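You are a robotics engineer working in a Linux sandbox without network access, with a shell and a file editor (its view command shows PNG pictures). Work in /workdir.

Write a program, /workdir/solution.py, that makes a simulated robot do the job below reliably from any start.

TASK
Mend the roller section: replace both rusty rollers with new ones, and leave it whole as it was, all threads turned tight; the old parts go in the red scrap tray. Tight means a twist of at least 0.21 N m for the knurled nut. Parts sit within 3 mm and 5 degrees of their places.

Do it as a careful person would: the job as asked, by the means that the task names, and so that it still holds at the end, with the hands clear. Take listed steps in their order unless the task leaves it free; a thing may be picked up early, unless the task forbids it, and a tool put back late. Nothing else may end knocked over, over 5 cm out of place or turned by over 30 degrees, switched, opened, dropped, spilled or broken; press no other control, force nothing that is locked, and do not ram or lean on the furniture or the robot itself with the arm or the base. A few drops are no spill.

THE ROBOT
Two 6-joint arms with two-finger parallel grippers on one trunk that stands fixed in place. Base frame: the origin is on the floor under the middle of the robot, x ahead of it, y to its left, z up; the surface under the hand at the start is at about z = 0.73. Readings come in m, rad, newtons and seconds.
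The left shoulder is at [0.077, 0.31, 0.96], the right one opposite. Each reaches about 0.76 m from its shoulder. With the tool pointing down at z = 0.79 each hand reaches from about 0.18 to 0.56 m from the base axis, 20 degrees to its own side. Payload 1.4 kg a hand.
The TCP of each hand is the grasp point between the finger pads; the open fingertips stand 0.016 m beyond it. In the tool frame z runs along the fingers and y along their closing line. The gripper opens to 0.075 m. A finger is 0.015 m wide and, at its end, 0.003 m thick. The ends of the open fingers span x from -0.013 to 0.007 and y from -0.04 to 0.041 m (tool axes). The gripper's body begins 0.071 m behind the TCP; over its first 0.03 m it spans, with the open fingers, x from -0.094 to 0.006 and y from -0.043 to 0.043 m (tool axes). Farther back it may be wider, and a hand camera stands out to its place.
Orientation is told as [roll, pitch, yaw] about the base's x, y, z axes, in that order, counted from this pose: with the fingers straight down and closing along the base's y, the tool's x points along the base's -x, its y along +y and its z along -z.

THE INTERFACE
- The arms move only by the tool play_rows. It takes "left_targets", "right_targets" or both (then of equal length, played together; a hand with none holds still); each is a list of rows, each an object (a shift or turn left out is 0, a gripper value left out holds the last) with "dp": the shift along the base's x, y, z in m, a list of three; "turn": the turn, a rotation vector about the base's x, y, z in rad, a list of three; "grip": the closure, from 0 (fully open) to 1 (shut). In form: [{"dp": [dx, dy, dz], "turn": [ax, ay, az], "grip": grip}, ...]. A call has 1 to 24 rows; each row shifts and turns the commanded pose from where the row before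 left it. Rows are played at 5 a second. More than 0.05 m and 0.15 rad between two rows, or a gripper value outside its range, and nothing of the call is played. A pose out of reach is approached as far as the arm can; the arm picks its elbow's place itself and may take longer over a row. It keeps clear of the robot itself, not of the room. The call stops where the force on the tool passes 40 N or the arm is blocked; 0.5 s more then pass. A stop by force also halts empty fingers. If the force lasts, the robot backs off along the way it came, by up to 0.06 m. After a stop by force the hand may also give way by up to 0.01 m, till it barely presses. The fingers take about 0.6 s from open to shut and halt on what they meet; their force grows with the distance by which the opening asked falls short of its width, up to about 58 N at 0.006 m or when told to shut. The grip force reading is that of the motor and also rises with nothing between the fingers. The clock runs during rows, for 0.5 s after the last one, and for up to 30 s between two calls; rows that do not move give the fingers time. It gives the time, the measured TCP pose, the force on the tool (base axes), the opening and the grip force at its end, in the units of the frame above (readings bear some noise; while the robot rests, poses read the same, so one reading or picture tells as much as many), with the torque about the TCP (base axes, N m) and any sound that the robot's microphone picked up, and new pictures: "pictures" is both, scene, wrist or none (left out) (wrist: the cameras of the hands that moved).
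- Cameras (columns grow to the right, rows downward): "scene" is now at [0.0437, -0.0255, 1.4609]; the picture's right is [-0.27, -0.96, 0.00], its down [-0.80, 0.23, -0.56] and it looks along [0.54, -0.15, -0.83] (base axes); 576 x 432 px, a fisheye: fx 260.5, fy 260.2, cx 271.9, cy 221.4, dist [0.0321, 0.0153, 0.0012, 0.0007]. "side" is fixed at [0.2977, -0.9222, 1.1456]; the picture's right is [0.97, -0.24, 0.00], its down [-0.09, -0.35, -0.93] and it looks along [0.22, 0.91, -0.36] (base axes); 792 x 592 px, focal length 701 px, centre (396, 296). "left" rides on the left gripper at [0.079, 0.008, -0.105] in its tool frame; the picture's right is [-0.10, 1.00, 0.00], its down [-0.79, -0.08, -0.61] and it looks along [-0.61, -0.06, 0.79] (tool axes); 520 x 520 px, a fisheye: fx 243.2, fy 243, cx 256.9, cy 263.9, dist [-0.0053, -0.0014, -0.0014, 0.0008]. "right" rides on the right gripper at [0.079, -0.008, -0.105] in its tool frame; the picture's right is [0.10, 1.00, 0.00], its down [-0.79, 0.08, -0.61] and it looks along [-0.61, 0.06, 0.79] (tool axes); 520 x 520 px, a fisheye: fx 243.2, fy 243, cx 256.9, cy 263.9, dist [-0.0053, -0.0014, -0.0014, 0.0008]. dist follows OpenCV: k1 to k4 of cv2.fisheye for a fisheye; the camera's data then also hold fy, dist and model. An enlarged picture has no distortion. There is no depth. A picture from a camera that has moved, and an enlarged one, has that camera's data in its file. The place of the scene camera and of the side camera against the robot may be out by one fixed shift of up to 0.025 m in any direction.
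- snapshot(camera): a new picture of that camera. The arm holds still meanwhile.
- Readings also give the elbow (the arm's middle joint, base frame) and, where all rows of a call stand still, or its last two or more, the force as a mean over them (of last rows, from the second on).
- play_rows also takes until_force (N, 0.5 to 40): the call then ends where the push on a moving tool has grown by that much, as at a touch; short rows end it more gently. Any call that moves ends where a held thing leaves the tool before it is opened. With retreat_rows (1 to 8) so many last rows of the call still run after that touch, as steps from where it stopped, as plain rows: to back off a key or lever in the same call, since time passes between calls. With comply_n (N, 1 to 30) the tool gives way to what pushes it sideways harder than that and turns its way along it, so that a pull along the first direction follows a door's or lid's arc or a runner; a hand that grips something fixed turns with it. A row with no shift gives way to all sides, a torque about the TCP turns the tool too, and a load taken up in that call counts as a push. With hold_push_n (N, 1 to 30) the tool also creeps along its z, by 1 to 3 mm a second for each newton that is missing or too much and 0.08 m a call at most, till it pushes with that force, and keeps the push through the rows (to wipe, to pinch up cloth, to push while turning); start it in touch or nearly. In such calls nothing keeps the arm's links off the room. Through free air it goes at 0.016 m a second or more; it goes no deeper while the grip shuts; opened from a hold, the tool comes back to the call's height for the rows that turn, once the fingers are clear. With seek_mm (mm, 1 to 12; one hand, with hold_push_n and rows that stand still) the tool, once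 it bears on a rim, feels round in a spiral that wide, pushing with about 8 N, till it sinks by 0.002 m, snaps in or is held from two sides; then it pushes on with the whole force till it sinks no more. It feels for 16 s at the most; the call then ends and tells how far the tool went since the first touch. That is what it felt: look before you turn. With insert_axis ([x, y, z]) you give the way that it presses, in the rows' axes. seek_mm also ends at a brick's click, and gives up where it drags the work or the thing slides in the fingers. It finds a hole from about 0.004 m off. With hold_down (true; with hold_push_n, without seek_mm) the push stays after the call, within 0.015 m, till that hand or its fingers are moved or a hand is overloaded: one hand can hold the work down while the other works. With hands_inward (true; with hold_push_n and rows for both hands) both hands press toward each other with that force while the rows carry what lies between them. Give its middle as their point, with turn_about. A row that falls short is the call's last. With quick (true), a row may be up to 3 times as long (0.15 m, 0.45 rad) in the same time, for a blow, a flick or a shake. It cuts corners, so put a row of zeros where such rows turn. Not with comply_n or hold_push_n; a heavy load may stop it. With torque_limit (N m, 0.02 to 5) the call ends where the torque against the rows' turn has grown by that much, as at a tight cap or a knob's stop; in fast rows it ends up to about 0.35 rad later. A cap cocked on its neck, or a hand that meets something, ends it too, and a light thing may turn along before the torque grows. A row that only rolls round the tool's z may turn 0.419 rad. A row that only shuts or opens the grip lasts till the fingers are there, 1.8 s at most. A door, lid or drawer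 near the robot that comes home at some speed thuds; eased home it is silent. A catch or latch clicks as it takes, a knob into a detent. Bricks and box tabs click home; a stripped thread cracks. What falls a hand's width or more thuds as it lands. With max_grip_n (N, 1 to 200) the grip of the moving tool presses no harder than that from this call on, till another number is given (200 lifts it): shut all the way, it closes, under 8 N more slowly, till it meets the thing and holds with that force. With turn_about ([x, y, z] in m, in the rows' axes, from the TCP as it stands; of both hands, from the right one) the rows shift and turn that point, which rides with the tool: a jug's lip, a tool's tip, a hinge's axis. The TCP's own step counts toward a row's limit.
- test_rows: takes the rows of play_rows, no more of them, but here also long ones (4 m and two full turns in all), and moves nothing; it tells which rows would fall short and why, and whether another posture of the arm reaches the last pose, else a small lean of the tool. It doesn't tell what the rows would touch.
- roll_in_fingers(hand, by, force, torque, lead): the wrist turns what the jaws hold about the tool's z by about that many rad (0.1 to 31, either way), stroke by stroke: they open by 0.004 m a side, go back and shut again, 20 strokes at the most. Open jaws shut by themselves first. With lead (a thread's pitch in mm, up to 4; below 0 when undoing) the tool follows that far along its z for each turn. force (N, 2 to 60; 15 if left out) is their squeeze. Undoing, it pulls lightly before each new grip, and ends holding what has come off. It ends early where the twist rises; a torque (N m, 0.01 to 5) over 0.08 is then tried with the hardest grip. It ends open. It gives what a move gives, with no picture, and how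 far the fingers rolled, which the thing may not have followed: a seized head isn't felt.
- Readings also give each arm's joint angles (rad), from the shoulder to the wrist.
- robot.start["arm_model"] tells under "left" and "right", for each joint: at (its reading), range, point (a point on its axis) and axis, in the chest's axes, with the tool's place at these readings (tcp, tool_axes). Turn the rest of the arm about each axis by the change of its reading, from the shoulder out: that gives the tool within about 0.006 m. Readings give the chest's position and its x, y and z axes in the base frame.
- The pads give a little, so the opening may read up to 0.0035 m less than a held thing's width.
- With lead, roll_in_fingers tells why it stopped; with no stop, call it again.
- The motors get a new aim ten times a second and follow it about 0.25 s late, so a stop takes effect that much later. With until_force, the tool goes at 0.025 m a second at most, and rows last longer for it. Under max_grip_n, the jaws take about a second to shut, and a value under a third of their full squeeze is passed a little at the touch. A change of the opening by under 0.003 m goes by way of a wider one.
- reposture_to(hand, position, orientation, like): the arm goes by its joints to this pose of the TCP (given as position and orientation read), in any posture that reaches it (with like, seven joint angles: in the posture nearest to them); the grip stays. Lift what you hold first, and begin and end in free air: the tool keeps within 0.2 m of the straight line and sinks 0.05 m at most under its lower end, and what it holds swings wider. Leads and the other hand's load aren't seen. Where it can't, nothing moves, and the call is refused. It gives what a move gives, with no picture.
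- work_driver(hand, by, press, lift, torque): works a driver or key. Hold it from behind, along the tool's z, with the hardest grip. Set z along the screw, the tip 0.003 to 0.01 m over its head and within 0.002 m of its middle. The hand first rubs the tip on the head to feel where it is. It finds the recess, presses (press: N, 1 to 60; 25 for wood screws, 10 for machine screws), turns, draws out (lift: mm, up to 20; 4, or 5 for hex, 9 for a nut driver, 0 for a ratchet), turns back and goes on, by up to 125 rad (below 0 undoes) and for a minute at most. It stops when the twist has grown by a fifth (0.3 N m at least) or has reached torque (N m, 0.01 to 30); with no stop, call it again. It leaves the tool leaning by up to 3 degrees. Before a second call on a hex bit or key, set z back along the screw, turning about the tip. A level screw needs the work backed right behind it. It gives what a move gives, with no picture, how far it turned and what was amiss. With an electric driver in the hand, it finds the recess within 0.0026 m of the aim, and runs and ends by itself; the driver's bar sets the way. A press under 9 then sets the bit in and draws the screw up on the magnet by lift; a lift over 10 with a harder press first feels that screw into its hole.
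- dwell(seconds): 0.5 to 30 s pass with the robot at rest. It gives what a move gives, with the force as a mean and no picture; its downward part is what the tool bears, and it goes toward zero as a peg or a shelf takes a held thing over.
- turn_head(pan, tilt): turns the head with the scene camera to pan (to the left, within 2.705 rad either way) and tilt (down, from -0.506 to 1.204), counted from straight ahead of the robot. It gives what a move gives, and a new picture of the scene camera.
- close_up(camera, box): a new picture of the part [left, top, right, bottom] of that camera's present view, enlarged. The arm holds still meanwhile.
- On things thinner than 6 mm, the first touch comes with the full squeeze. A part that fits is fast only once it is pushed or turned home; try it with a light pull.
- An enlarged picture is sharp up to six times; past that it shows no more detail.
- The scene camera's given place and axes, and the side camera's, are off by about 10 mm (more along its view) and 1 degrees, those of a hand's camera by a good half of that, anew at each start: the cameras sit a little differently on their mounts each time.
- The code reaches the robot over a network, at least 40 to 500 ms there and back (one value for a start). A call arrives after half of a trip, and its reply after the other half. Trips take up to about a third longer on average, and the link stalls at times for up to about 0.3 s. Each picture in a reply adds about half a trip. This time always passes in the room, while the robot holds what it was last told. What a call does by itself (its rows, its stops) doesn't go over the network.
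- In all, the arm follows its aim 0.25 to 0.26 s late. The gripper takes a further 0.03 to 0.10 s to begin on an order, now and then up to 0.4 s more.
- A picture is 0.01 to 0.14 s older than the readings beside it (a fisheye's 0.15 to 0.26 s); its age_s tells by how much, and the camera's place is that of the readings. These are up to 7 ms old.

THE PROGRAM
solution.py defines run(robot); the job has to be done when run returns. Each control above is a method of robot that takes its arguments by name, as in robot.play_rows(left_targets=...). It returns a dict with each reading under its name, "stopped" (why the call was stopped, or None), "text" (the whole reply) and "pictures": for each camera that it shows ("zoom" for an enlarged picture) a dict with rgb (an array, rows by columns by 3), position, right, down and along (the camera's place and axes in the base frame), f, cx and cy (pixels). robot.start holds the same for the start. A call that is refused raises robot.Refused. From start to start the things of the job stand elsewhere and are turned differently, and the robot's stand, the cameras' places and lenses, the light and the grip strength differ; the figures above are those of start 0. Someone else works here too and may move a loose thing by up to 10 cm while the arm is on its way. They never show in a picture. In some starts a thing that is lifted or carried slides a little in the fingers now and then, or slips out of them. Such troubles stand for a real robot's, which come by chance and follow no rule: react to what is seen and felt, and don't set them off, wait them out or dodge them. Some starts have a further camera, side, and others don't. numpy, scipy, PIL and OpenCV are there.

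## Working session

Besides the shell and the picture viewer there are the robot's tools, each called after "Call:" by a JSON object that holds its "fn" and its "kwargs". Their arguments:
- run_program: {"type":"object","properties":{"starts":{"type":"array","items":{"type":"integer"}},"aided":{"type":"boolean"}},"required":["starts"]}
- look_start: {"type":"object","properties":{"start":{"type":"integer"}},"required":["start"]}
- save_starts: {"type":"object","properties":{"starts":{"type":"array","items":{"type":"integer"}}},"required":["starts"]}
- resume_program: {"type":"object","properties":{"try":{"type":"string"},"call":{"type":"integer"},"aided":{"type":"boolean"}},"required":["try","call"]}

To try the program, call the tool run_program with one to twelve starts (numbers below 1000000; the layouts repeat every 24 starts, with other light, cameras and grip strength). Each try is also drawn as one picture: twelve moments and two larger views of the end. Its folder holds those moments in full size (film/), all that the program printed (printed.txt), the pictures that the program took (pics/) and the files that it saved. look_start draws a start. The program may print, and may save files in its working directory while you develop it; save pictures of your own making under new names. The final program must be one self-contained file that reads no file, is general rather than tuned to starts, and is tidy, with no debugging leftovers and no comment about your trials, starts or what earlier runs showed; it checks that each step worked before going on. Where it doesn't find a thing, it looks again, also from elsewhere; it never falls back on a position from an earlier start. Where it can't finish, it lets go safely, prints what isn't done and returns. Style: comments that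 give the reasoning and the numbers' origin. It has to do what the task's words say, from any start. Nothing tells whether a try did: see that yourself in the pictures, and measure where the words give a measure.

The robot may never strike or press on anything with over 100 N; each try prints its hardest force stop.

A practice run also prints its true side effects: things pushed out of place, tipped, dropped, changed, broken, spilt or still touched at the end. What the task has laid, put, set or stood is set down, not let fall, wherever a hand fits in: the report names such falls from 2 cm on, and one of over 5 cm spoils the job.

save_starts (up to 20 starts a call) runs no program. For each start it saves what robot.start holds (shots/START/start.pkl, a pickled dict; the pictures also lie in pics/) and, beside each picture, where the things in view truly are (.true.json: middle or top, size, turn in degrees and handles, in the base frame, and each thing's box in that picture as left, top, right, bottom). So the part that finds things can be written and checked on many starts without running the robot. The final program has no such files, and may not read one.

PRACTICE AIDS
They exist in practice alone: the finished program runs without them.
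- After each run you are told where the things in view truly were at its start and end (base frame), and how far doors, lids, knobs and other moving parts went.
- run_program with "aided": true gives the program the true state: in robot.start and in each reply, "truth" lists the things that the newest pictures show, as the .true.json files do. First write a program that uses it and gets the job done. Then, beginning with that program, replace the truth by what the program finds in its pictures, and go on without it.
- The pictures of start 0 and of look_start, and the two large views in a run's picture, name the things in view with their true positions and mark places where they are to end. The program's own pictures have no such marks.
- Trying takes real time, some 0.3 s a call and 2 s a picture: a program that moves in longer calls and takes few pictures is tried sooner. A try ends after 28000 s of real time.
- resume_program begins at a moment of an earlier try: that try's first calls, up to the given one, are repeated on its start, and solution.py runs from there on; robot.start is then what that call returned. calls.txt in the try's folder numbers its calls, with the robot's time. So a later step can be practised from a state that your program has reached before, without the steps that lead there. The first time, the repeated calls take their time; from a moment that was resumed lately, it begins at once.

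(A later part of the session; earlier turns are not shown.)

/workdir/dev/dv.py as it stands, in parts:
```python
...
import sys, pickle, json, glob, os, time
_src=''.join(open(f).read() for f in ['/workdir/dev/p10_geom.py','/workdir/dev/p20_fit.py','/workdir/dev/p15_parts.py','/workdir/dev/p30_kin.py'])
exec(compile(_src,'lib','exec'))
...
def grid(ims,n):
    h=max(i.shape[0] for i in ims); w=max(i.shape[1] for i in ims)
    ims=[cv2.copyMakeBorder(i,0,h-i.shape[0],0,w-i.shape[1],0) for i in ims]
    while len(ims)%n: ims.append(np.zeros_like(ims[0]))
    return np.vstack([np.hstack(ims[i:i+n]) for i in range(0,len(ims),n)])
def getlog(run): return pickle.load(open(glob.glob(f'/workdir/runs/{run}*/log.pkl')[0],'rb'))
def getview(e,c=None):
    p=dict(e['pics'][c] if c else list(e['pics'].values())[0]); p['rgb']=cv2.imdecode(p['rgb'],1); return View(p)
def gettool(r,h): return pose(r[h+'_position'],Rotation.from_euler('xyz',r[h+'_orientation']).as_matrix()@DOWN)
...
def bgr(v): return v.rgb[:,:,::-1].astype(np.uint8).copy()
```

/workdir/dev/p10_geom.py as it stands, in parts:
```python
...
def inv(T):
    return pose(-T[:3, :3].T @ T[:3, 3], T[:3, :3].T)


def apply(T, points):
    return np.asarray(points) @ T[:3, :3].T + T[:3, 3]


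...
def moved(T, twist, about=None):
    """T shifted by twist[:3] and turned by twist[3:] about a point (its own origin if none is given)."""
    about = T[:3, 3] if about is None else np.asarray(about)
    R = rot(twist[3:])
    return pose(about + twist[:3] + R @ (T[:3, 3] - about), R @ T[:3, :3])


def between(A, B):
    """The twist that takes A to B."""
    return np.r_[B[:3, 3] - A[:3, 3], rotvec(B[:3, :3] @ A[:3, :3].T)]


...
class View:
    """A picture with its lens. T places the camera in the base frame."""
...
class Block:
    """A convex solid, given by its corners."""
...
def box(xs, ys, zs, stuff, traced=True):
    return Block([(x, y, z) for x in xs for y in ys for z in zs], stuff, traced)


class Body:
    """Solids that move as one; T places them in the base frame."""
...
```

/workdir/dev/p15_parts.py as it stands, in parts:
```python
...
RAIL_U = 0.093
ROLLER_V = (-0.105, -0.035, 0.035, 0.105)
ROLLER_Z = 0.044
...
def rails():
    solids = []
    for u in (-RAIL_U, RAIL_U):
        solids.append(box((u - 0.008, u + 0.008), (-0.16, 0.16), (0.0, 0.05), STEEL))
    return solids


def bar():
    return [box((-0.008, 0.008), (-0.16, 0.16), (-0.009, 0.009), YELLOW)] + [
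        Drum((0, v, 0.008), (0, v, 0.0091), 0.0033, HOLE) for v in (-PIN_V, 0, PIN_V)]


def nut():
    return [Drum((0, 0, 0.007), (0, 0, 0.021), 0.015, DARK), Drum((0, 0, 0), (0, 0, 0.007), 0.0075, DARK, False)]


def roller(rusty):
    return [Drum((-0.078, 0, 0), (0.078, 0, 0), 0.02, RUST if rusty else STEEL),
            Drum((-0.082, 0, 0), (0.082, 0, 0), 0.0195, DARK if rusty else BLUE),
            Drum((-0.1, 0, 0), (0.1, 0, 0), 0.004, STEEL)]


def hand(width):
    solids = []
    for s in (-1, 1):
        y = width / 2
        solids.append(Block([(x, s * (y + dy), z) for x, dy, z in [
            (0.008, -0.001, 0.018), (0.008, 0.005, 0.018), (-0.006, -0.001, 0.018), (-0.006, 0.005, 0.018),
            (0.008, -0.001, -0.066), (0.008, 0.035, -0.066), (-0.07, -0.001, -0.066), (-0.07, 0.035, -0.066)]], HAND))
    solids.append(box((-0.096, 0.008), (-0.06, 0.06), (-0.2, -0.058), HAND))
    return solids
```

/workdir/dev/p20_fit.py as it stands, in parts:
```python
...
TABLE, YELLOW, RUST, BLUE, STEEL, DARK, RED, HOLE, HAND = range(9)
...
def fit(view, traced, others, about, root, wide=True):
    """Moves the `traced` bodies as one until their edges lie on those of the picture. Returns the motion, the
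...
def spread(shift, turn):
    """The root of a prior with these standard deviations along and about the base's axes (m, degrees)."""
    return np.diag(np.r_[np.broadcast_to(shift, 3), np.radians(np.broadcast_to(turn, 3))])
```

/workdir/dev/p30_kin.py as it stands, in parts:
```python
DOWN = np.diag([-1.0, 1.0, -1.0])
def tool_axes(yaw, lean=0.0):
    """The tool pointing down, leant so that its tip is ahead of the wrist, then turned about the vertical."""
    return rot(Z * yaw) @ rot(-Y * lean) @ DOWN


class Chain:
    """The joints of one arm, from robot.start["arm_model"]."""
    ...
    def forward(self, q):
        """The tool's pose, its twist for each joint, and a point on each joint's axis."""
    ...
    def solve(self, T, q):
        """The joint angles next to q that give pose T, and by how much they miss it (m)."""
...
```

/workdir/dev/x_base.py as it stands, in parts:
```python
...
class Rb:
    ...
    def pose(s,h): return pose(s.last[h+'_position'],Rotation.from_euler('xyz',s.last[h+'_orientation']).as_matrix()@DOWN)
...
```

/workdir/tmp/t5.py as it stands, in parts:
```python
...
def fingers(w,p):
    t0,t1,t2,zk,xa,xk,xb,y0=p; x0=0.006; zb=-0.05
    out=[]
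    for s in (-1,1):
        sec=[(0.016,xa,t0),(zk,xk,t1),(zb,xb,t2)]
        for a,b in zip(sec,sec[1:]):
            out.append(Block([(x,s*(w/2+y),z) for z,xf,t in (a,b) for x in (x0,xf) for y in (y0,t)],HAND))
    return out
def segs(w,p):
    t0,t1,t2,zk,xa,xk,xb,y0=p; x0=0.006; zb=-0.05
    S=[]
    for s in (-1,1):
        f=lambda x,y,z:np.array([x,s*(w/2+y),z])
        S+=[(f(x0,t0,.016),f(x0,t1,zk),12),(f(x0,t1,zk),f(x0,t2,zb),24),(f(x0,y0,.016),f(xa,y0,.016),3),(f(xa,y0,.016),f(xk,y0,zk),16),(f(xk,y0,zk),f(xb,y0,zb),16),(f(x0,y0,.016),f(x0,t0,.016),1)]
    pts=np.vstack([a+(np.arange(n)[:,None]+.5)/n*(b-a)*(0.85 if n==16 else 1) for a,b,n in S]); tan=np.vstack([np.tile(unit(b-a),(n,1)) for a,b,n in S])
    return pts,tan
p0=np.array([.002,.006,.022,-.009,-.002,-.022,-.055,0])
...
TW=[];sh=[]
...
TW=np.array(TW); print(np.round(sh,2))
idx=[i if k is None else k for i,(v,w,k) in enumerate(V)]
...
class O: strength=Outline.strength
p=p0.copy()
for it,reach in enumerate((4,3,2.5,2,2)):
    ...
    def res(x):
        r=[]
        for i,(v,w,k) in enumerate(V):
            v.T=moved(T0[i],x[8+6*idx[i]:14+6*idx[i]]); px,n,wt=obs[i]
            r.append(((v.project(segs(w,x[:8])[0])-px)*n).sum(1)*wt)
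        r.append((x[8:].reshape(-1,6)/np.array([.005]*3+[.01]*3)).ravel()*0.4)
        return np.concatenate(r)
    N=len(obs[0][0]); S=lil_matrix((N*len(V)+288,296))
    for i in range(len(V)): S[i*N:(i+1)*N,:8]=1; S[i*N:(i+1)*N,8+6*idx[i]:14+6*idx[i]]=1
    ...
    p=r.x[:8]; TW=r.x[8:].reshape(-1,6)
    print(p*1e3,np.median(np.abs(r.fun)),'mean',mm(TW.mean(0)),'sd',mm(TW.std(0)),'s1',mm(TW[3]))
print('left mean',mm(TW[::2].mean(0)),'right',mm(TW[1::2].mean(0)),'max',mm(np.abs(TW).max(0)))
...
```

```bash
cd /workdir; python3 - <<'EOF'
s=open('tmp/t5.py').read()
s=s.replace("t0,t1,t2,zk,xa,xk,xb,y0=p; x0=0.006; zb=-0.05\n    S=[]","t0,t1,t2,zk,xa,xk,xb,y0,x1,x2=p; x0=0.006; zb=-0.05\n    S=[]")
s=s.replace("(f(x0,t0,.016),f(x0,t1,zk),12),(f(x0,t1,zk),f(x0,t2,zb),24)","(f(x0,t0,.016),f(x1,t1,zk),12),(f(x1,t1,zk),f(x2,t2,zb),24)")
s=s.replace("p=p0.copy()","p=np.r_[p0,.006,.006]").replace("x[8+6*idx[i]:14+6*idx[i]]","x[10+6*idx[i]:16+6*idx[i]]").replace("x[:8]","x[:10]").replace("x[8:]","x[10:]")
s=s.replace("        return np.concatenate(r)","        r.append(x[10:].reshape(-1,6).mean(0)/np.array([.001]*3+[.0005]*3)); r.append((x[8:10]-.006)/.002)\n        return np.concatenate(r)")
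a=s.index("    N=len(obs[0][0])"); b=s.index("    print(p*1e3")
s=s[:a]+'''    x=np.r_[p,TW.ravel()]; N=len(obs[0][0])
    for k in range(3):
        r0=res(x); Jm=np.zeros((len(r0),len(x)))
        for j in range(10):
            d=np.zeros(len(x)); d[j]=1e-6; Jm[:,j]=(res(x+d)-r0)/1e-6
        for j in range(6):
            d=np.zeros(len(x)); d[10+j::6]=1e-6; c=(res(x+d)-r0)/1e-6
            for i in range(len(V)): Jm[i*N:(i+1)*N,10+6*idx[i]+j]=c[i*N:(i+1)*N]
            for i in range(48): Jm[N*len(V)+6*i+j,10+6*i+j]=c[N*len(V)+6*i+j]; Jm[N*len(V)+288+j,10+6*i+j]=c[N*len(V)+288+j]/48
        w=1/(1+(r0/0.5)**2); w[N*len(V):]=1
        x=x-np.linalg.solve((Jm.T*w)@Jm,(Jm.T*w)@r0)
    p=x[:10]; TW=x[10:].reshape(-1,6)
    class r: fun=res(x)
'''+s[b:]
open('tmp/t5.py','w').write(s)
EOF
python3 tmp/t5.py | tail -3
```

```text
[  3.05   7.06  21.11 -13.43  -6.65 -28.   -51.19   0.47   7.57   8.64] 0.10500579085456152 mean [ 0.33 -0.01  0.19 -0.01  0.   -0.01] sd [5.87 3.66 5.43 0.3  0.35 0.42] s1 [ 1.63 -7.21 -1.45  0.27  1.11  0.45]
[  3.06   7.06  21.12 -13.48  -6.71 -28.05 -51.21   0.49   7.59   8.63] 0.10498996547638861 mean [ 0.34 -0.02  0.16 -0.01  0.   -0.01] sd [5.87 3.66 5.44 0.3  0.35 0.43] s1 [ 1.64 -7.2  -1.47  0.27  1.12  0.47]
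left mean [-0.23 -0.19  1.42 -0.06 -0.04  0.2 ] right [ 0.92  0.16 -1.11  0.04  0.04 -0.22] max [16.42 10.43 13.66  0.7   1.12  0.92]
```

```bash
cd /workdir; python3 - <<'EOF'
exec(open('/workdir/dev/dv.py').read())
L=getlog('005'); K=Chain(L['start']['arm_model']['right'],pose(L['start']['chest position']))
E=[];Tq=[]
for e in L['log']:
    if e['name']!='play_rows' or 'right_targets' not in e['args']: continue
    q=e['q']['right']; J=K.forward(q)[1]
    Tq.append(J.T@np.r_[e['r']['right_contact_force'],e['r']['right_torque']]); E.append(e['qc']['right']-q)
E=np.array(E);Tq=np.array(Tq)
for j in range(6):
    k,c=np.polyfit(E[:,j],Tq[:,j],1); print(j,round(k,1),round(c,3),'res mrad',round(1e3*np.std(Tq[:,j]-k*E[:,j]-c)/abs(k),1))
print([e['r']['text'] for e in L['log'] if e['name']=='play_rows'][5][-700:])
print([e['r']['text'] for e in L['log'] if e['name']=='snapshot'][5][-300:])
EOF
python3 - <<'EOF'
s=open('/workdir/dev/p15_parts.py').read()
a=s.index('def hand(width)')
s=s[:a]+'''def hand(width):
    """Fingers and gripper body in the tool frame. A finger is a wedge with these cross sections: z, its two
    bounds in x, and its thickness."""
    sections = [(0.016, -0.008, 0.0047, 0.0031), (-0.0135, -0.0293, 0.0063, 0.0071), (-0.05, -0.0525, 0.0073, 0.0211)]
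    solids = [box((-0.096, 0.008), (-0.045 - width / 4, 0.045 + width / 4), (-0.2, -0.0502), HAND, False)]
    for side in (-1, 1):
        for pair in zip(sections, sections[1:]):
            solids.append(Block([(x, side * (width / 2 + y), z) for z, x0, x1, thick in pair
                                 for x in (x0, x1) for y in (0.0004, thick)], HAND))
    return solids
'''
open('/workdir/dev/p15_parts.py','w').write(s)
EOF
```

```text
0 -10.5 0.03 res mrad 20.1
1 6.0 -0.106 res mrad 50.6
2 -49.0 0.007 res mrad 10.0
3 23.5 -0.026 res mrad 22.4
4 -2.4 0.035 res mrad 41.4
5 0.2 -0.036 res mrad 540.9
06]
left_grip_width: 0.0752
left_gripper_force: 0.2
left_joint angles: [-0.44, 0.051, 0.0, 1.78, 1.332, 1.58, -0.431]
left_elbow: [0.0888, 0.3137, 1.2227]
right_position: [0.341, -0.1903, 0.8964]
right_orientation: [0.01, -0.182, 0.18]
right_contact_force: [0.0, -0.7, 0.6]
right_mean force: [-0.43, -0.48, 1.1]
right_torque: [0.0, 0.01, 0.02]
right_grip_width: 0.0749
right_gripper_force: 0.1
right_joint angles: [0.36, 0.159, 0.0, 1.974, 0.827, 1.593, 0.176]
right_elbow: [0.118, -0.2772, 1.2222]
right joints allow a turn about the tool's z of: [1.92, -2.269]
chest position: [-0.0001, 0.0001, 0.9599]
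chest axes: [[1.0, 0.0, 0.0], [0.0, 1.0, 0.0], [0.0, 0.0, 1.0]]
head pan, tilt: [-0.059, 0.937]
taken
```

```bash
cd /workdir; cat > dev/p40_arm.py <<'EOF'


class Calibration:
    """Where a hand and its camera truly are, given the motors' angles: a Kalman filter over the joints' offsets,
    their sag under gravity and their slack, the camera's seat on its mount, the arm's place against the work,
    and a small rest that holds only near the last posture seen."""

    OFFSET, SAG, SLACK, MOUNT, BASE, REST = (slice(6 * i, 6 * i + 6) for i in range(6))
    REST_SIZE = np.r_[[0.0004] * 3, [0.0015] * 3]

    def __init__(self, chain, mount):
        self.chain, self.mount = chain, mount
        self.x = np.zeros(36)
        self.x[self.SLACK] = (0.0025, 0.0005, 0.0005, 0.001, 0.002, 0.0015)
        self.P = np.diag(np.r_[0.02, 0.02, 0.02, 0.03, 0.03, 0.03,
                               0, 0.002, 0.002, 0.008, 0.008, 0,
                               0.001, 0.0005, 0.0005, 0.001, 0.001, 0.001,
                               0.007, 0.005, 0.007, 0.006, 0.006, 0.008,
                               0.012, 0.012, 0.003, 0.003, 0.003, 0.015, self.REST_SIZE] ** 2)
        self.seen_at = chain.at

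    def gravity(self, q):
        """Rough joint torques (N m) from the links' weights; only their run over the postures matters."""
        T, J, points = self.chain.forward(q)
        places = np.array([points[0], points[1:3].mean(0), points[2:4].mean(0), points[4], points[5],
                           apply(T, (-0.044, 0, -0.1))])
        weights = np.array([0, 14, 10, 4.5, 4, 7])[:, None]
        moment = np.cumsum((weights * places)[::-1], 0)[::-1] - np.cumsum(weights[::-1], 0)[::-1] * points
        return (np.cross(moment, -Z) * J[3:].T).sum(1)

    def fading(self, q):
        return np.exp(-np.linalg.norm(q - self.seen_at) / 0.8)

    def joint_error(self, q, side):
        return self.x[self.OFFSET] + self.x[self.SAG] * self.gravity(q) - self.x[self.SLACK] * side

    def tool(self, q, side):
        """`side` tells for each joint which way (-1 to 1) its motor has taken up the slack."""
        T = self.chain.forward(q + self.joint_error(q, side))[0]
        return moved(moved(T, self.x[self.BASE], self.chain.points[0]), self.x[self.REST] * self.fading(q))

    def camera_seat(self):
        return moved(self.mount, self.x[self.MOUNT])

    def slopes(self, q, side):
        """How the camera's twist about its own centre depends on the filter's state."""
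        T = self.tool(q, side)
        eye = apply(T, self.camera_seat()[:3, 3])

        def carried(pivot):
            A = np.eye(6)
            A[:3, 3:] = np.cross(np.eye(3), eye - pivot).T
            return A

        J = carried(T[:3, 3]) @ self.chain.forward(q)[1]
        return np.hstack([J, J * self.gravity(q), -J * side, np.kron(np.eye(2), T[:3, :3]),
                          carried(self.chain.points[0]), carried(T[:3, 3])])

    def arrive(self, q):
        keep = np.ones(36)
        keep[self.REST] = self.fading(q)
        self.x, self.P = self.x * keep, self.P * np.outer(keep, keep)
        self.P[self.REST, self.REST] += np.diag(self.REST_SIZE ** 2) * (1.05 - keep[-1] ** 2)
        self.seen_at = q

    def doubt(self, q, side):
        H = self.slopes(q, side)
        return H @ self.P @ H.T

    def update(self, H, error, noise):
        gain = self.P @ H.T @ np.linalg.inv(H @ self.P @ H.T + noise)
        self.x = self.x + gain @ error
        self.P = self.P - gain @ H @ self.P
        self.P = (self.P + self.P.T) / 2


class Stopped(Exception):
    """A move was ended by the robot."""


class Arm:
    """One arm, moved in true poses. Each joint follows its aim only once that leads by a dead band, and its link
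    follows the motor only once the slack is taken up; both are added to the aim in the direction of travel."""

    STILL = np.array([0.0004, 0.0005, 0.0006, 0.001, 0.0012, 0.002])

    def __init__(self, robot, name):
        self.robot, self.name = robot, name
        start = robot.start
        self.chain = Chain(start["arm_model"][name], pose(start["chest position"], np.transpose(start["chest axes"])))
        self.q, self.side = self.chain.at, np.zeros(6)
        self.cal = None
        self.read(start)
        self.cal = Calibration(self.chain, inv(self.chain.forward(self.q)[0]) @ View(start["pictures"][name]).T)
        self.aim = self.q.copy()
        # Dead bands in rad, toward smaller and toward larger angles; they are refined as the arm moves.
        self.lead = np.array([-1, 1])[:, None] * np.array([0.007, 0.023, 0.016, 0.015, 0.014, 0.014])
        self.sag = np.zeros(6)

    def read(self, reply):
        self.reply = reply
        axes = Rotation.from_euler("xyz", reply[self.name + "_orientation"]).as_matrix() @ DOWN
        self.note(pose(reply[self.name + "_position"], axes), np.array(reply[self.name + "_joint angles"]))
        self.width = reply[self.name + "_grip_width"]

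    def note(self, T, angles=None):
        q = self.chain.solve(T, self.q if angles is None else angles[self.chain.used])[0]
        self.side = np.clip(self.side + (q - self.q) / 0.003, -1, 1)
        self.q = q

    @property
    def tool(self):
        return self.cal.tool(self.q, self.side)

    def body(self):
        return Body(hand(self.width), self.tool)

    def angles(self, T, seed=None):
        """Motor angles (slack centred) that put the tool at the true pose T, and by how much they miss it."""
        q = self.q if seed is None else seed
        for _ in range(3):
            q, miss = self.chain.solve(self.chain.forward(q)[0] @ inv(self.cal.tool(q, 0)) @ T, q)
        return q, miss

    def play(self, aims, grips=None, **options):
        """Sends joint aims, one for each row, as steps of the tool's pose."""
        for first in range(0, len(aims), 24):
            rows, T = [], self.chain.forward(self.aim)[0]
            for i, aim in enumerate(aims[first:first + 24], first):
                T, before = self.chain.forward(aim)[0], T
                step = between(before, T)
                rows.append({"dp": step[:3].tolist(), "turn": step[3:].tolist()})
                if grips is not None:
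                    rows[-1]["grip"] = float(grips[i])
            self.aim = aim
            self.read(self.robot.play_rows(**{self.name + "_targets": rows}, **options))
            if self.reply["stopped"]:
                raise Stopped(self.reply["stopped"])

    def push(self, way):
        """What to add to the motor angles so that the links travel this way (-1, 0 or 1 for each joint)."""
        middle, half = self.lead.mean(0), (self.lead[1] - self.lead[0]) / 2
        return self.sag + middle + way * (half + np.abs(self.cal.x[Calibration.SLACK]))

    def aims_along(self, postures, start=None):
        """Aims that drag the links through these postures."""
        aims, before = [], self.q - np.abs(self.cal.x[Calibration.SLACK]) * self.side if start is None else start
        way = np.zeros(6)
        for q in postures:
            moving = np.abs(q - before) > self.STILL
            way = np.where(moving, np.sign(q - before), way)
            before = np.where(moving, q, before)
            aims.append(q + self.push(way))
        return aims

    def line(self, A, B, q, speed):
        """Postures on the straight way from pose A to pose B, one for each row."""
        twist = between(A, B)
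        count = int(max(1, np.ceil(np.linalg.norm(twist[:3]) / (0.2 * speed)), np.ceil(np.linalg.norm(twist[3:]) / 0.1)))
        postures = []
        for i in range(count):
            q = self.angles(moved(A, twist * (i + 1) / count), q)[0]
            postures.append(q)
        return postures

    def glide(self, T, speed=0.1, rest=4, grip=None, **options):
        aims = self.aims_along(self.line(self.tool, T, self.q, speed))
        aims += aims[-1:] * rest
        self.play(aims, None if grip is None else [grip] * len(aims), **options)

    def settle(self, T, within=0.0006, tries=5):
        """Nudges each joint until the tool is at T; what a nudge misses corrects that joint's dead band."""
        for _ in range(tries):
            error = between(self.tool, T)
            if np.linalg.norm(error[:3]) < within and np.linalg.norm(error[3:]) < 6 * within:
                return True
            slack = np.abs(self.cal.x[Calibration.SLACK])
            goal = self.angles(T)[0]
            want = goal - (self.q - slack * self.side)
            way = np.sign(want) * (np.abs(want) > self.STILL)
            aim = np.where(way == 0, self.q + self.push(0), goal + self.push(way))
            self.play([aim] * 4)
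            short = goal + way * slack - self.q
            for j in np.flatnonzero(way):
                self.lead[int(way[j] > 0), j] += 0.8 * np.clip(short[j], -0.006, 0.006)
        return np.linalg.norm(between(self.tool, T)[:3]) < within

    def look(self, box=None):
        """A picture from this hand, placed where the camera is believed to be."""
        if box is None:
            view = View(self.robot.snapshot(camera=self.name)["pictures"][self.name])
        else:
            view = View(self.robot.close_up(camera=self.name, box=box)["pictures"]["zoom"])
        self.note(view.T @ inv(self.cal.mount))
        view.T = self.tool @ self.cal.camera_seat()
        return view

    def learn_mount(self, view):
        """The fingers show where the camera sits against them."""
        view.T = self.cal.camera_seat()
        tips = np.array([0, 0, 0.005])
        motion, share, _ = fit(view, [Body(hand(self.width), np.eye(4))], [], view.T[:3, 3], spread(0.006, 0.3))
        if share > 0.6:
            H = np.zeros((3, 36))
            H[:, Calibration.MOUNT] = np.hstack([np.eye(3), np.cross(np.eye(3), tips - view.T[:3, 3]).T])
            self.cal.update(H, apply(inv(motion), tips) - tips, np.diag([0.0005, 0.0003, 0.0005]) ** 2)
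        view.T = self.tool @ self.cal.camera_seat()
        return share

    def learn_pose(self, view, known, others=()):
        """Corrects the calibration by the edges of bodies whose places are known; False if they were not found."""
        cal = self.cal
        cal.arrive(self.q)
        loose = 4 * cal.doubt(self.q, self.side) + spread(0.0015, 0.4) ** 2
        eye = view.T[:3, 3]
        motion, share, information = fit(view, known, [self.body(), *others], eye, np.linalg.cholesky(loose))
        self.last = share, between(self.tool, inv(motion) @ self.tool)
        if share < 0.45:
            return False
        seen = inv(motion) @ view.T
        noise = np.linalg.inv(information + np.linalg.inv(loose)) + spread(0.0001, 0.03) ** 2
        cal.update(cal.slopes(self.q, self.side), between(view.T, seen), noise)
        view.T = self.tool @ cal.camera_seat()
        return True
EOF
cat > dev/x_log.py <<'EOF'


import pickle
np.set_printoptions(precision=2,suppress=True,linewidth=170)
OUT=open('out.txt','w')
LOG=[]
def P(*a): print('[%d]'%len(LOG),*a,file=OUT); OUT.flush()
def mm(t): return np.r_[t[:3]*1e3,np.degrees(t[3:])]
class Spy:
    def __init__(s,r): s._r=r; s.start=r.start; s.Refused=r.Refused; s.last=r.start; s.tag=''
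    def __getattr__(s,name):
        def f(**k):
            r=getattr(s._r,name)(**k)
            if 'left_position' in r: s.last=r
            LOG.append(dict(n=len(LOG)+1,name=name,tag=s.tag,args=k,r={a:b for a,b in {**s.last,**r}.items() if a!='pictures'},pics={c:{a:(b if a!='rgb' else cv2.imencode('.png',b)[1]) for a,b in p.items()} for c,p in r.get('pictures',{}).items()}))
            return r
        return f
def TL(p,yaw,lean=0): return pose(p,tool_axes(np.radians(yaw),np.radians(lean)))
def whole(F):
    B=[Body(rails(),F)]
    for u in (-RAIL_U,RAIL_U):
        B+= [Body(bar(),F@pose((u,0,0.059))),Body(nut(),F@pose((u,0,0.068)))]
    for i,v in enumerate(ROLLER_V): B.append(Body(roller(i%2==1),F@pose((0,v,ROLLER_Z))))
    return B
def tr(r,name): return [(t['centre'],t['yaw'],t['tilt']) for t in r.get('truth',[]) if t['name']==name]
def run(robot):
    r=Spy(robot)
    try: main(r)
    finally: pickle.dump(dict(start={a:b for a,b in robot.start.items() if a!='pictures'},log=LOG),open('log.pkl','wb'))
EOF
cat > dev/e3.py <<'EOF'
def main(r):
    A=Arm(r,'right'); Lf=Arm(r,'left')
    F=pose((0.395,-0.19,0.73)); W=whole(F)
    Lf.glide(TL([0.2,0.55,0.98],40))
    def see(tag):
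        r.tag=tag; v=A.look(); ok=A.learn_pose(v,W); P(tag,ok,'%.2f'%A.last[0],mm(A.last[1])); return v
    def at(T,tag='',**k):
        A.glide(T,**k); e0=mm(between(A.tool,T)); n=len(LOG); ok=A.settle(T); P(tag,'glide err',e0,'settled',ok,len(LOG)-n,mm(between(A.tool,T)))
    A.glide(TL([0.36,-0.19,0.90],0,10),rest=6)
    v=A.look(); P('mount',A.learn_mount(v),A.cal.x[18:24]*1e3); A.learn_pose(v,W); P(A.last[0],mm(A.last[1]))
    at(TL([0.302,-0.19,0.87],50,0)); see('a')
    at(TL([0.302,-0.19,0.85],0,0)); see('b')
    at(TL([0.302,-0.19,0.845],0,0)); see('c')
    G=TL([0.302+0.002,-0.19,0.821],0,0)
    at(G,speed=0.03,grip=0.35); see('d')
    P(A.lead*1e3)
    r.tag='grip'; A.play([A.aim]*3,[1]*3,max_grip_n=30); P(A.reply['text']); A.look([200,190,340,330])
    for i in range(8):
        r.tag='roll'
        o=r.roll_in_fingers(hand='right',by=-6.28,force=30,lead=-1.5); A.read(o); P([l for l in o['text'].split('\n') if not l.startswith(('left','chest','head'))])
        o=r.close_up(camera='right',box=[200,190,340,330]); P(tr(o,'knurled nut'))
        if A.width<0.032: break
EOF
cat > dev/mk.sh <<'EOF'
#!/bin/bash
cd /workdir; cat dev/p10_geom.py dev/p20_fit.py dev/p15_parts.py dev/p30_kin.py dev/p40_arm.py dev/x_log.py "$@" > solution.py; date
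EOF
chmod +x dev/mk.sh; dev/mk.sh dev/e3.py
```

```text
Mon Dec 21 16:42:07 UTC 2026
```

Call:
{"fn": "run_program", "kwargs": {"starts": [1], "aided": true}}

```text
start 1: the program crashed; ended at 12 s after 5 calls; force stops 0; side effects: none; picture: runs/006_start1/film.png
truly, at the start (base frame, m): steel roller middle [0.324, 0.208, 0.758], turned -98.0 degrees; steel roller middle [0.395, -0.155, 0.774], turned -90.0 degrees; steel roller middle [0.518, 0.042, 0.75], turned 126.0 degrees; steel roller middle [0.395, -0.295, 0.774], turned -90.0 degrees; guide bar middle [0.302, -0.19, 0.789], turned -90.0 degrees; guide bar middle [0.488, -0.19, 0.789], turned -90.0 degrees; knurled nut middle [0.302, -0.19, 0.808], turned -90.0 degrees; knurled nut middle [0.488, -0.19, 0.808], turned -90.0 degrees; rusty roller middle [0.395, -0.085, 0.774], turned -90.0 degrees; rusty roller middle [0.395, -0.225, 0.774], turned -90.0 degrees; red scrap tray top [0.365, -0.525, 0.733], turned -90.0 degrees; roller cradle middle [0.319, 0.172, 0.74], turned -98.0 degrees; scrap tray middle [0.365, -0.525, 0.752], turned -90.0 degrees; leaflet middle [0.707, -0.303, 0.863], turned -87.0 degrees
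truly, at the end (base frame, m): steel roller middle [0.324, 0.208, 0.758], turned -98.0 degrees; steel roller middle [0.395, -0.155, 0.774], turned -90.0 degrees; steel roller middle [0.518, 0.042, 0.75], turned 126.0 degrees; steel roller middle [0.395, -0.295, 0.774], turned -90.0 degrees; guide bar middle [0.302, -0.19, 0.789], turned -90.0 degrees; guide bar middle [0.488, -0.19, 0.789], turned -90.0 degrees; knurled nut middle [0.302, -0.19, 0.808], turned -90.0 degrees; knurled nut middle [0.488, -0.19, 0.808], turned -90.0 degrees; rusty roller middle [0.395, -0.085, 0.774], turned -90.0 degrees; rusty roller middle [0.395, -0.225, 0.774], turned -90.0 degrees; red scrap tray top [0.365, -0.525, 0.733], turned -90.0 degrees; spare reflector middle [0.345, 0.635, 0.739], turned 10.0 degrees; brown mailer right inner wall middle [0.31, 0.761, 0.731], turned to 0.0 degrees (shut 90.0, open 0.0); brown mailer right wall top middle [0.31, 0.795, 0.731], turned to 0.0 degrees (shut 90.0, open 0.0); brown mailer right front ear middle [0.213, 0.835, 0.731], turned to -0.0 degrees (shut 90.0, open 0.0); leaflet middle [0.707, -0.303, 0.863], turned -87.0 degrees
truly, parts that move: brown mailer right front ear turns from 90 (shut) to 0 (open) degrees: -0 at the start, -0 to -0 on the way, -0 at the end; brown mailer right outer wall turns from 90 (shut) to 0 (open) degrees: 0 at the start, 0 to 0 on the way, 0 at the end; brown mailer right inner wall turns from 90 (shut) to 0 (open) degrees: 0 at the start, 0 to 0 on the way, 0 at the end; brown mailer right wall top turns from 90 (shut) to 0 (open) degrees: 0 at the start, 0 to 0 on the way, 0 at the end
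Traceback (most recent call last):
  File "solution.py", line 702, in run
    try: main(r)
         ~~~~^^^
  File "solution.py", line 714, in main
    at(TL([0.302,-0.19,0.87],50,0)); see('a')
    ~~^^^^^^^^^^^^^^^^^^^^^^^^^^^^^
  File "solution.py", line 711, in at
    A.glide(T,**k); e0=mm(between(A.tool,T)); n=len(LOG); ok=A.settle(T); P(tag,'glide err',e0,'settled',ok,len(LOG)-n,mm(between(A.tool,T)))
    ~~~~~~~^^^^^^^
  File "solution.py", line 619, in glide
    self.play(aims, None if grip is None else [grip] * len(aims), **options)
    ~~~~~~~~~^^^^^^^^^^^^^^^^^^^^^^^^^^^^^^^^^^^^^^^^^^^^^^^^^^^^^^^^^^^^^^^
  File "solution.py", line 586, in play
    self.read(self.robot.play_rows(**{self.name + "_targets": rows}, **options))
              ~~~~~~~~~~~~~~~~~~~~^^^^^^^^^^^^^^^^^^^^^^^^^^^^^^^^^^^^^^^^^^^^^
  File "solution.py", line 687, in f
    r=getattr(s._r,name)(**k)
Refused: row 1 steps farther than a row can; nothing moved
```

```bash
cd /workdir; python3 - <<'EOF'
s=open('dev/p40_arm.py').read()
a=s.index('    def play(self'); b=s.index('    def push(')
s=s[:a]+'''    def play(self, aims, grips=None, **options):
        """Sends joint aims, one for each row, as steps of the tool's pose."""
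        rows, T = [], self.chain.forward(self.aim)[0]
        for i, aim in enumerate(aims):
            T, before = self.chain.forward(aim)[0], T
            step = between(before, T)
            # A row may hold 0.05 m and 0.15 rad.
            parts = 1 + int(max(np.linalg.norm(step[:3]) / 0.049, np.linalg.norm(step[3:]) / 0.148))
            row = {"dp": (step[:3] / parts).tolist(), "turn": (step[3:] / parts).tolist()}
            rows += [row if grips is None else {**row, "grip": float(grips[i])}] * parts
        self.aim = aims[-1]
        for first in range(0, len(rows), 24):
            self.read(self.robot.play_rows(**{self.name + "_targets": rows[first:first + 24]}, **options))
            if self.reply["stopped"]:
                raise Stopped(self.reply["stopped"])

'''+s[b:]
open('dev/p40_arm.py','w').write(s)
EOF
dev/mk.sh dev/e3.py
```

```text
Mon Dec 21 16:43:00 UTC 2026
```

Call:
{"fn": "run_program", "kwargs": {"starts": [1], "aided": true}}

```text
start 1: the program ran to its end; ended at 577 s after 43 calls; force stops 0; side effects: none; picture: runs/007_start1/film.png
truly, at the start (base frame, m): steel roller middle [0.324, 0.208, 0.758], turned -98.0 degrees; steel roller middle [0.395, -0.155, 0.774], turned -90.0 degrees; steel roller middle [0.518, 0.042, 0.75], turned 126.0 degrees; steel roller middle [0.395, -0.295, 0.774], turned -90.0 degrees; guide bar middle [0.302, -0.19, 0.789], turned -90.0 degrees; guide bar middle [0.488, -0.19, 0.789], turned -90.0 degrees; knurled nut middle [0.302, -0.19, 0.808], turned -90.0 degrees; knurled nut middle [0.488, -0.19, 0.808], turned -90.0 degrees; rusty roller middle [0.395, -0.085, 0.774], turned -90.0 degrees; rusty roller middle [0.395, -0.225, 0.774], turned -90.0 degrees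; red scrap tray top [0.365, -0.525, 0.733], turned -90.0 degrees; roller cradle middle [0.319, 0.172, 0.74], turned -98.0 degrees; scrap tray middle [0.365, -0.525, 0.752], turned -90.0 degrees; leaflet middle [0.707, -0.303, 0.863], turned -87.0 degrees
truly, at the end (base frame, m): steel roller middle [0.324, 0.208, 0.758], turned -98.0 degrees; steel roller middle [0.395, -0.155, 0.774], turned -90.0 degrees; steel roller middle [0.518, 0.042, 0.75], turned 126.0 degrees; steel roller middle [0.395, -0.295, 0.774], turned -90.0 degrees; guide bar middle [0.303, -0.19, 0.789], turned -90.0 degrees; guide bar middle [0.488, -0.19, 0.789], turned -90.0 degrees; knurled nut middle [0.302, -0.19, 0.816], turned -129.0 degrees; knurled nut middle [0.488, -0.19, 0.808], turned -90.0 degrees; rusty roller middle [0.395, -0.085, 0.774], turned -90.0 degrees; rusty roller middle [0.395, -0.225, 0.774], turned -90.0 degrees; red scrap tray top [0.365, -0.525, 0.733], turned -90.0 degrees; spare reflector middle [0.345, 0.635, 0.739], turned 10.0 degrees; brown mailer right inner wall middle [0.31, 0.761, 0.731], turned to 0.0 degrees (shut 90.0, open 0.0); scrap tray middle [0.365, -0.525, 0.752], turned -90.0 degrees; brown mailer right wall top middle [0.31, 0.795, 0.731], turned to 0.0 degrees (shut 90.0, open 0.0); brown mailer right front ear middle [0.213, 0.835, 0.731], turned to -0.0 degrees (shut 90.0, open 0.0)
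truly, parts that move: brown mailer right front ear turns from 90 (shut) to 0 (open) degrees: -0 at the start, -0 to -0 on the way, -0 at the end; brown mailer right outer wall turns from 90 (shut) to 0 (open) degrees: 0 at the start, 0 to 0 on the way, 0 at the end; brown mailer right inner wall turns from 90 (shut) to 0 (open) degrees: 0 at the start, 0 to 0 on the way, 0 at the end; brown mailer right wall top turns from 90 (shut) to 0 (open) degrees: 0 at the start, 0 to 0 on the way, 0 at the end
```

```bash
cd /workdir; cut -c1-900 runs/007*/out.txt
```

```text
[4] mount 0.9487179487179487 [ 1.4  -8.1   0.71  1.28  0.15  1.63]
[4] 0.7680074836295603 [-1.42  0.47  1.02 -1.06 -0.88  2.01]
[10]  glide err [ 2.04  0.71  0.6   0.25 -0.13  0.11] settled False 5 [-0.77 -0.22 -1.24  0.01  0.01 -0.1 ]
[11] a True 0.76 [ 1.83  0.86  0.18 -0.22 -0.19  0.15]
[17]  glide err [ 2.22  1.47  2.09  0.15 -0.53  0.45] settled False 5 [ 0.3  -0.25  1.41  0.07 -0.22 -0.07]
[18] b True 0.79 [-0.61 -0.11 -0.73  0.18 -0.11 -0.02]
[21]  glide err [ 2.05  0.41 -0.67  0.08 -0.26 -0.02] settled True 2 [-0.21 -0.28  0.05 -0.09  0.15  0.03]
[22] c True 0.78 [-0.26 -0.06 -0.06  0.05 -0.13  0.08]
[24]  glide err [ 1.95  1.19  0.81  0.13 -0.35 -0.02] settled True 1 [ 0.4   0.39  0.07  0.03 -0.09 -0.01]
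[25] d True 0.79 [-0.49 -0.55  0.09 -0.06  0.02 -0.06]
[25] [[ -6.61 -28.47 -14.97 -13.26 -13.96 -13.88]
 [  7.4   18.28  14.93   8.48  14.    19.43]]
[26] time: 44.8
left_position: [0.1968, 0.5526, 0.9785]
left_orientation: [0.005, 0.012, 0.702]
left_contact_force: [-0.6, -2.1, -0.7]
left_mean force: [-0.75, -1.34, -0.67]
left_torque: [0.0, -0.08, 0.02]
left_grip_width: 0.0752
left_gripper_force: 0.1
left_joint angles: [-1.021, 0.225, 0.0, 1.583, 1.344, 1.58, -0.319]
left_elbow: [0.101, 0.3686, 1.217]
right_position: [0.3052, -0.1891, 0.8208]
right_orientation: [0.018, 0.019, -0.037]
right_contact_force: [-1.7, -1.9, 0.2]
right_mean force: [-1.11, -1.26, -0.23]
right_torque: [0.06, 0.01, -0.02]
right_grip_width: 0.0287
right_gripper_force: 28.0
right_joint angles: [0.349, 0.339, 0.0, 2.101, 0.712, 1.548, 0.384]
right_elbow: [0.1603, -0.2607, 1.2083]
right joints allow a turn about the tool's z of: [1.745, -2.618]
chest position: [-0.0001, 0.0001, 0.9599]
chest axes: [[1.0, 0.0, 0.0], [0.0, 1.0, 0.0], [0.0, 0.0, 1.0]]
head pan, tilt: [-0.059, 0.937]
[28] ['time: 96.3', 'right_position: [0.3018, -0.1907, 0.8179]', 'right_orientation: [0.04, 0.012, -0.171]', 'right_contact_force: [-0.2, 1.5, -0.3]', 'right_mean force: [0.45, 0.24, -0.08]', 'right_torque: [-0.01, -0.01, 0.03]', 'right_grip_width: 0.0678', 'right_gripper_force: 0.1', 'right_joint angles: [0.321, 0.311, 0.0, 2.157, 0.665, 1.531, 0.492]', 'right_elbow: [0.1558, -0.2668, 1.2119]', 'fingers rolled: -6.283', 'strokes: 4']
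[29] [([0.302, -0.19, 0.81], -106.0, 0), ([0.488, -0.19, 0.808], -90.0, 0)]
[30] ['time: 178.6', 'right_position: [0.2984, -0.1909, 0.8163]', 'right_orientation: [0.056, -0.016, 0.103]', 'right_contact_force: [0.4, 0.5, 0.0]', 'right_mean force: [0.53, -0.01, -0.12]', 'right_torque: [0.0, 0.02, 0.02]', 'right_grip_width: 0.0748', 'right_gripper_force: 0.1', 'right_joint angles: [0.354, 0.3, 0.0, 2.173, 0.639, 1.52, 0.251]', 'right_elbow: [0.1504, -0.2674, 1.2131]', 'fingers rolled: -6.283', 'strokes: 7']
[31] [([0.302, -0.19, 0.811], -121.0, 0), ([0.488, -0.19, 0.808], -90.0, 0)]
[32] ['time: 243.6', 'right_position: [0.3064, -0.1881, 0.8191]', 'right_orientation: [0.037, -0.028, 0.377]', 'right_contact_force: [-0.3, -0.3, -0.2]', 'right_mean force: [0.09, -0.24, -0.09]', 'right_torque: [-0.01, -0.05, 0.06]', 'right_grip_width: 0.075', 'right_gripper_force: 0.2', 'right_joint angles: [0.4, 0.326, 0.0, 2.121, 0.665, 1.534, 0.024]', 'right_elbow: [0.153, -0.2552, 1.211]', 'fingers rolled: -3.246', 'strokes: 4']
[33] [([0.302, -0.19, 0.812], 93.0, 0), ([0.488, -0.19, 0.808], -90.0, 0)]
[34] ['time: 292.1', 'right_position: [0.2972, -0.1923, 0.8174]', 'right_orientation: [0.054, -0.028, 0.37]', 'right_contact_force: [0.5, -0.2, 0.0]', 'right_mean force: [-0.11, -0.06, 0.0]', 'right_torque: [0.0, -0.02, 0.04]', 'right_grip_width: 0.0632', 'right_gripper_force: 0.0', 'right_joint angles: [0.389, 0.297, 0.0, 2.169, 0.646, 1.517, 0.019]', 'right_elbow: [0.149, -0.2626, 1.2111]', 'fingers rolled: -6.283', 'strokes: 4']
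[35] [([0.302, -0.19, 0.813], 73.0, 0), ([0.488, -0.19, 0.808], -90.0, 0)]
[36] ['time: 353.9', 'right_position: [0.2995, -0.188, 0.8166]', 'right_orientation: [0.053, 0.047, -0.628]', 'right_contact_force: [1.0, 0.4, 0.1]', 'right_mean force: [0.34, 0.33, -0.06]', 'right_torque: [0.01, -0.01, 0.05]', 'right_grip_width: 0.0453', 'right_gripper_force: 0.1', 'right_joint angles: [0.264, 0.269, 0.0, 2.229, 0.634, 1.503, 0.894]', 'right_elbow: [0.1468, -0.2737, 1.2135]', 'fingers rolled: -6.283', 'strokes: 7']
[37] [([0.302, -0.19, 0.814], 80.0, 0), ([0.488, -0.19, 0.808], -90.0, 0)]
[38] ['time: 419.4', 'right_position: [0.2992, -0.1936, 0.8135]', 'right_orientation: [0.025, -0.061, 2.077]', 'right_contact_force: [-1.5, -0.9, -0.3]', 'right_mean force: [-0.8, -0.82, -0.14]', 'right_torque: [0.0, 0.02, 0.02]', 'right_grip_width: 0.0748', 'right_gripper_force: 0.0', 'right_joint angles: [0.546, 0.206, 0.0, 2.306, 0.653, 1.508, -1.532]', 'right_elbow: [0.1228, -0.2609, 1.2176]', 'fingers rolled: -5.952', 'strokes: 5']
[39] [([0.302, -0.19, 0.815], 54.0, 0), ([0.488, -0.19, 0.808], -90.0, 0)]
[40] ['time: 505.8', 'right_position: [0.3014, -0.1955, 0.8173]', 'right_orientation: [-0.007, -0.045, 2.545]', 'right_contact_force: [-0.6, -0.3, 0.3]', 'right_mean force: [-0.2, 0.22, 0.02]', 'right_torque: [0.0, 0.0, -0.02]', 'right_grip_width: 0.075', 'right_gripper_force: 0.1', 'right_joint angles: [0.534, 0.122, 0.0, 2.388, 0.642, 1.527, -2.011]', 'right_elbow: [0.1054, -0.2736, 1.2226]', 'fingers rolled: -3.351', 'strokes: 4']
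[41] [([0.302, -0.19, 0.816], -110.0, 0), ([0.488, -0.19, 0.808], -90.0, 0)]
[42] ['time: 576.2', 'right_position: [0.3002, -0.1905, 0.8209]', 'right_orientation: [0.009, 0.072, -0.675]', 'right_contact_force: [0.3, 0.2, -1.0]', 'right_mean force: [-0.36, -0.35, -1.06]', 'right_torque: [0.02, -0.05, 0.0]', 'right_grip_width: 0.075', 'right_gripper_force: 0.1', 'right_joint angles: [0.255, 0.291, 0.0, 2.182, 0.703, 1.51, 0.93]', 'right_elbow: [0.1544, -0.2754, 1.2132]', 'fingers rolled: -6.283', 'strokes: 4']
[43] [([0.302, -0.19, 0.816], -129.0, 0), ([0.488, -0.19, 0.808], -90.0, 0)]
```

```bash
cd /workdir; python3 - <<'EOF'
exec(open('/workdir/dev/dv.py').read())
L=getlog('007'); K=Chain(L['start']['arm_model']['right'],pose(L['start']['chest position']))
ims=[bgr(getview(e)) for e in L['log'] if e['name']=='close_up']
cv2.imwrite('tmp/a.png',grid([ims[0],ims[-3],ims[-1]],3))
T=gettool(L['start'],'right'); qc=K.at; qp=None
for e in L['log'][:24]:
    if e['name']!='play_rows' or 'right_targets' not in e['args']: continue
    for r in e['args']['right_targets']: T=moved(T,np.r_[r['dp'],r['turn']])
    qc=K.solve(T,qc)[0]; q=K.solve(gettool(e['r'],'right'),qc)[0]
    if qp is not None: print(e['n'],len(e['args']['right_targets']),'daim',np.round((qc-qcp)*1e3,1),'dq',np.round((q-qp)*1e3,1),'e',np.round((qc-q)*1e3,1))
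    qp=q;qcp=qc
EOF
```

```text
5 14 daim [ 136.   -42.1  176.4   57.6 -107.3 -726.3] dq [ 138.1   -4.   148.3   28.6  -71.7 -688.6] e [  4.7 -20.4   9.1  15.2 -16.8 -18.3]
6 4 daim [-19.   47.  -33.  -15.2  -0.   -0. ] dq [-7.1 12.2 -8.  -0.7 -2.9 -9.1] e [ -7.2  14.4 -15.8   0.7 -14.   -9.2]
7 4 daim [  7.1 -47.   15.9  -0.7  14.   31. ] dq [ 0.8 -4.3  2.5 -2.7  0.4  2.8] e [ -0.9 -28.3  -2.4   2.7  -0.4  19. ]
8 4 daim [  0.8  -4.2 -15.8  16.    0.4   4. ] dq [-0.7 -7.3 -1.9  5.6  0.8  3.3] e [  0.6 -25.2 -16.3  13.   -0.7  19.8]
9 4 daim [ -0.7  46.4  16.2 -32.    0.8 -15.1] dq [ 0.1  2.3  1.9 -8.7  0.4  0.1] e [ -0.2  18.9  -2.1 -10.3  -0.4   4.6]
10 4 daim [  0.1 -22.3 -16.6  30.4   0.4   0.1] dq [-0.5  0.8 -8.5 12.2 -0.4 -0.5] e [  0.4  -4.2 -10.1   7.9   0.5   5.2]
12 13 daim [-131.6   59.1   76.9 -101.9  -19.4  769.3] dq [-127.5   39.6   57.8  -83.5   -5.9  759.5] e [ -3.7  15.3   9.  -10.5 -13.1  15. ]
13 4 daim [ 19.7 -45.3 -28.    9.4  13.1 -32.9] dq [ 10.4  -3.1 -10.    1.    1.9  -4.5] e [  5.6 -26.9  -9.   -2.1  -1.9 -13.4]
14 4 daim [-19.7  -1.   28.    1.    1.9  -2.6] dq [-8.9 -4.9  5.1 -0.5 -0.9 -1.9] e [ -5.2 -22.9  13.9  -0.6   0.9 -14.2]
15 4 daim [ 18.6  46.3 -26.1  -0.5  -0.9  16.9] dq [ 5.8  2.5  1.3 -1.2  1.1  0.7] e [  7.6  20.9 -13.4   0.1  -1.1   2. ]
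16 4 daim [ 1.4  1.7 -3.2 13.6  1.1  0.7] dq [ 1.1 10.7 -6.2  5.3  0.3  1. ] e [  7.9  11.9 -10.5   8.3  -0.2   1.8]
17 4 daim [  0.5 -45.1  27.6 -23.5   0.3 -18.8] dq [ 1.8 -3.2  2.  -5.   0.5 -3.2] e [  6.6 -29.9  15.1 -10.1  -0.5 -13.9]
19 5 daim [-19.2  53.1   4.9 -13.1   1.   18.1] dq [-5.9  3.5  8.2 -7.3  0.3  1. ] e [ -6.7  19.7  11.7 -15.9   0.2   3.2]
20 4 daim [  0.    0.  -26.5   0.   -0.2  -0.4] dq [-0.1  2.4 -2.   0.5 -0.4  0.9] e [ -6.6  17.3 -12.8 -16.5   0.4   1.9]
21 4 daim [-0.8  1.3 -1.5 -4.8 -0.4  0.9] dq [-0.7  0.1  0.4 -9.4 -0.7 -0.7] e [ -6.7  18.6 -14.7 -11.9   0.7   3.4]
23 8 daim [ -3.1  59.4  61.9 -89.3   0.1 -21.2] dq [ -4.5  60.1  37.1 -87.2   0.4  -5.6] e [ -5.3  17.9  10.1 -14.    0.3 -12.2]
24 4 daim [ 19.2 -23.  -29.7  -0.   -0.3  14.9] dq [ 6.4 -0.5 -4.4 -0.5 -0.   2.4] e [  7.5  -4.6 -15.2 -13.4   0.    0.4]
```

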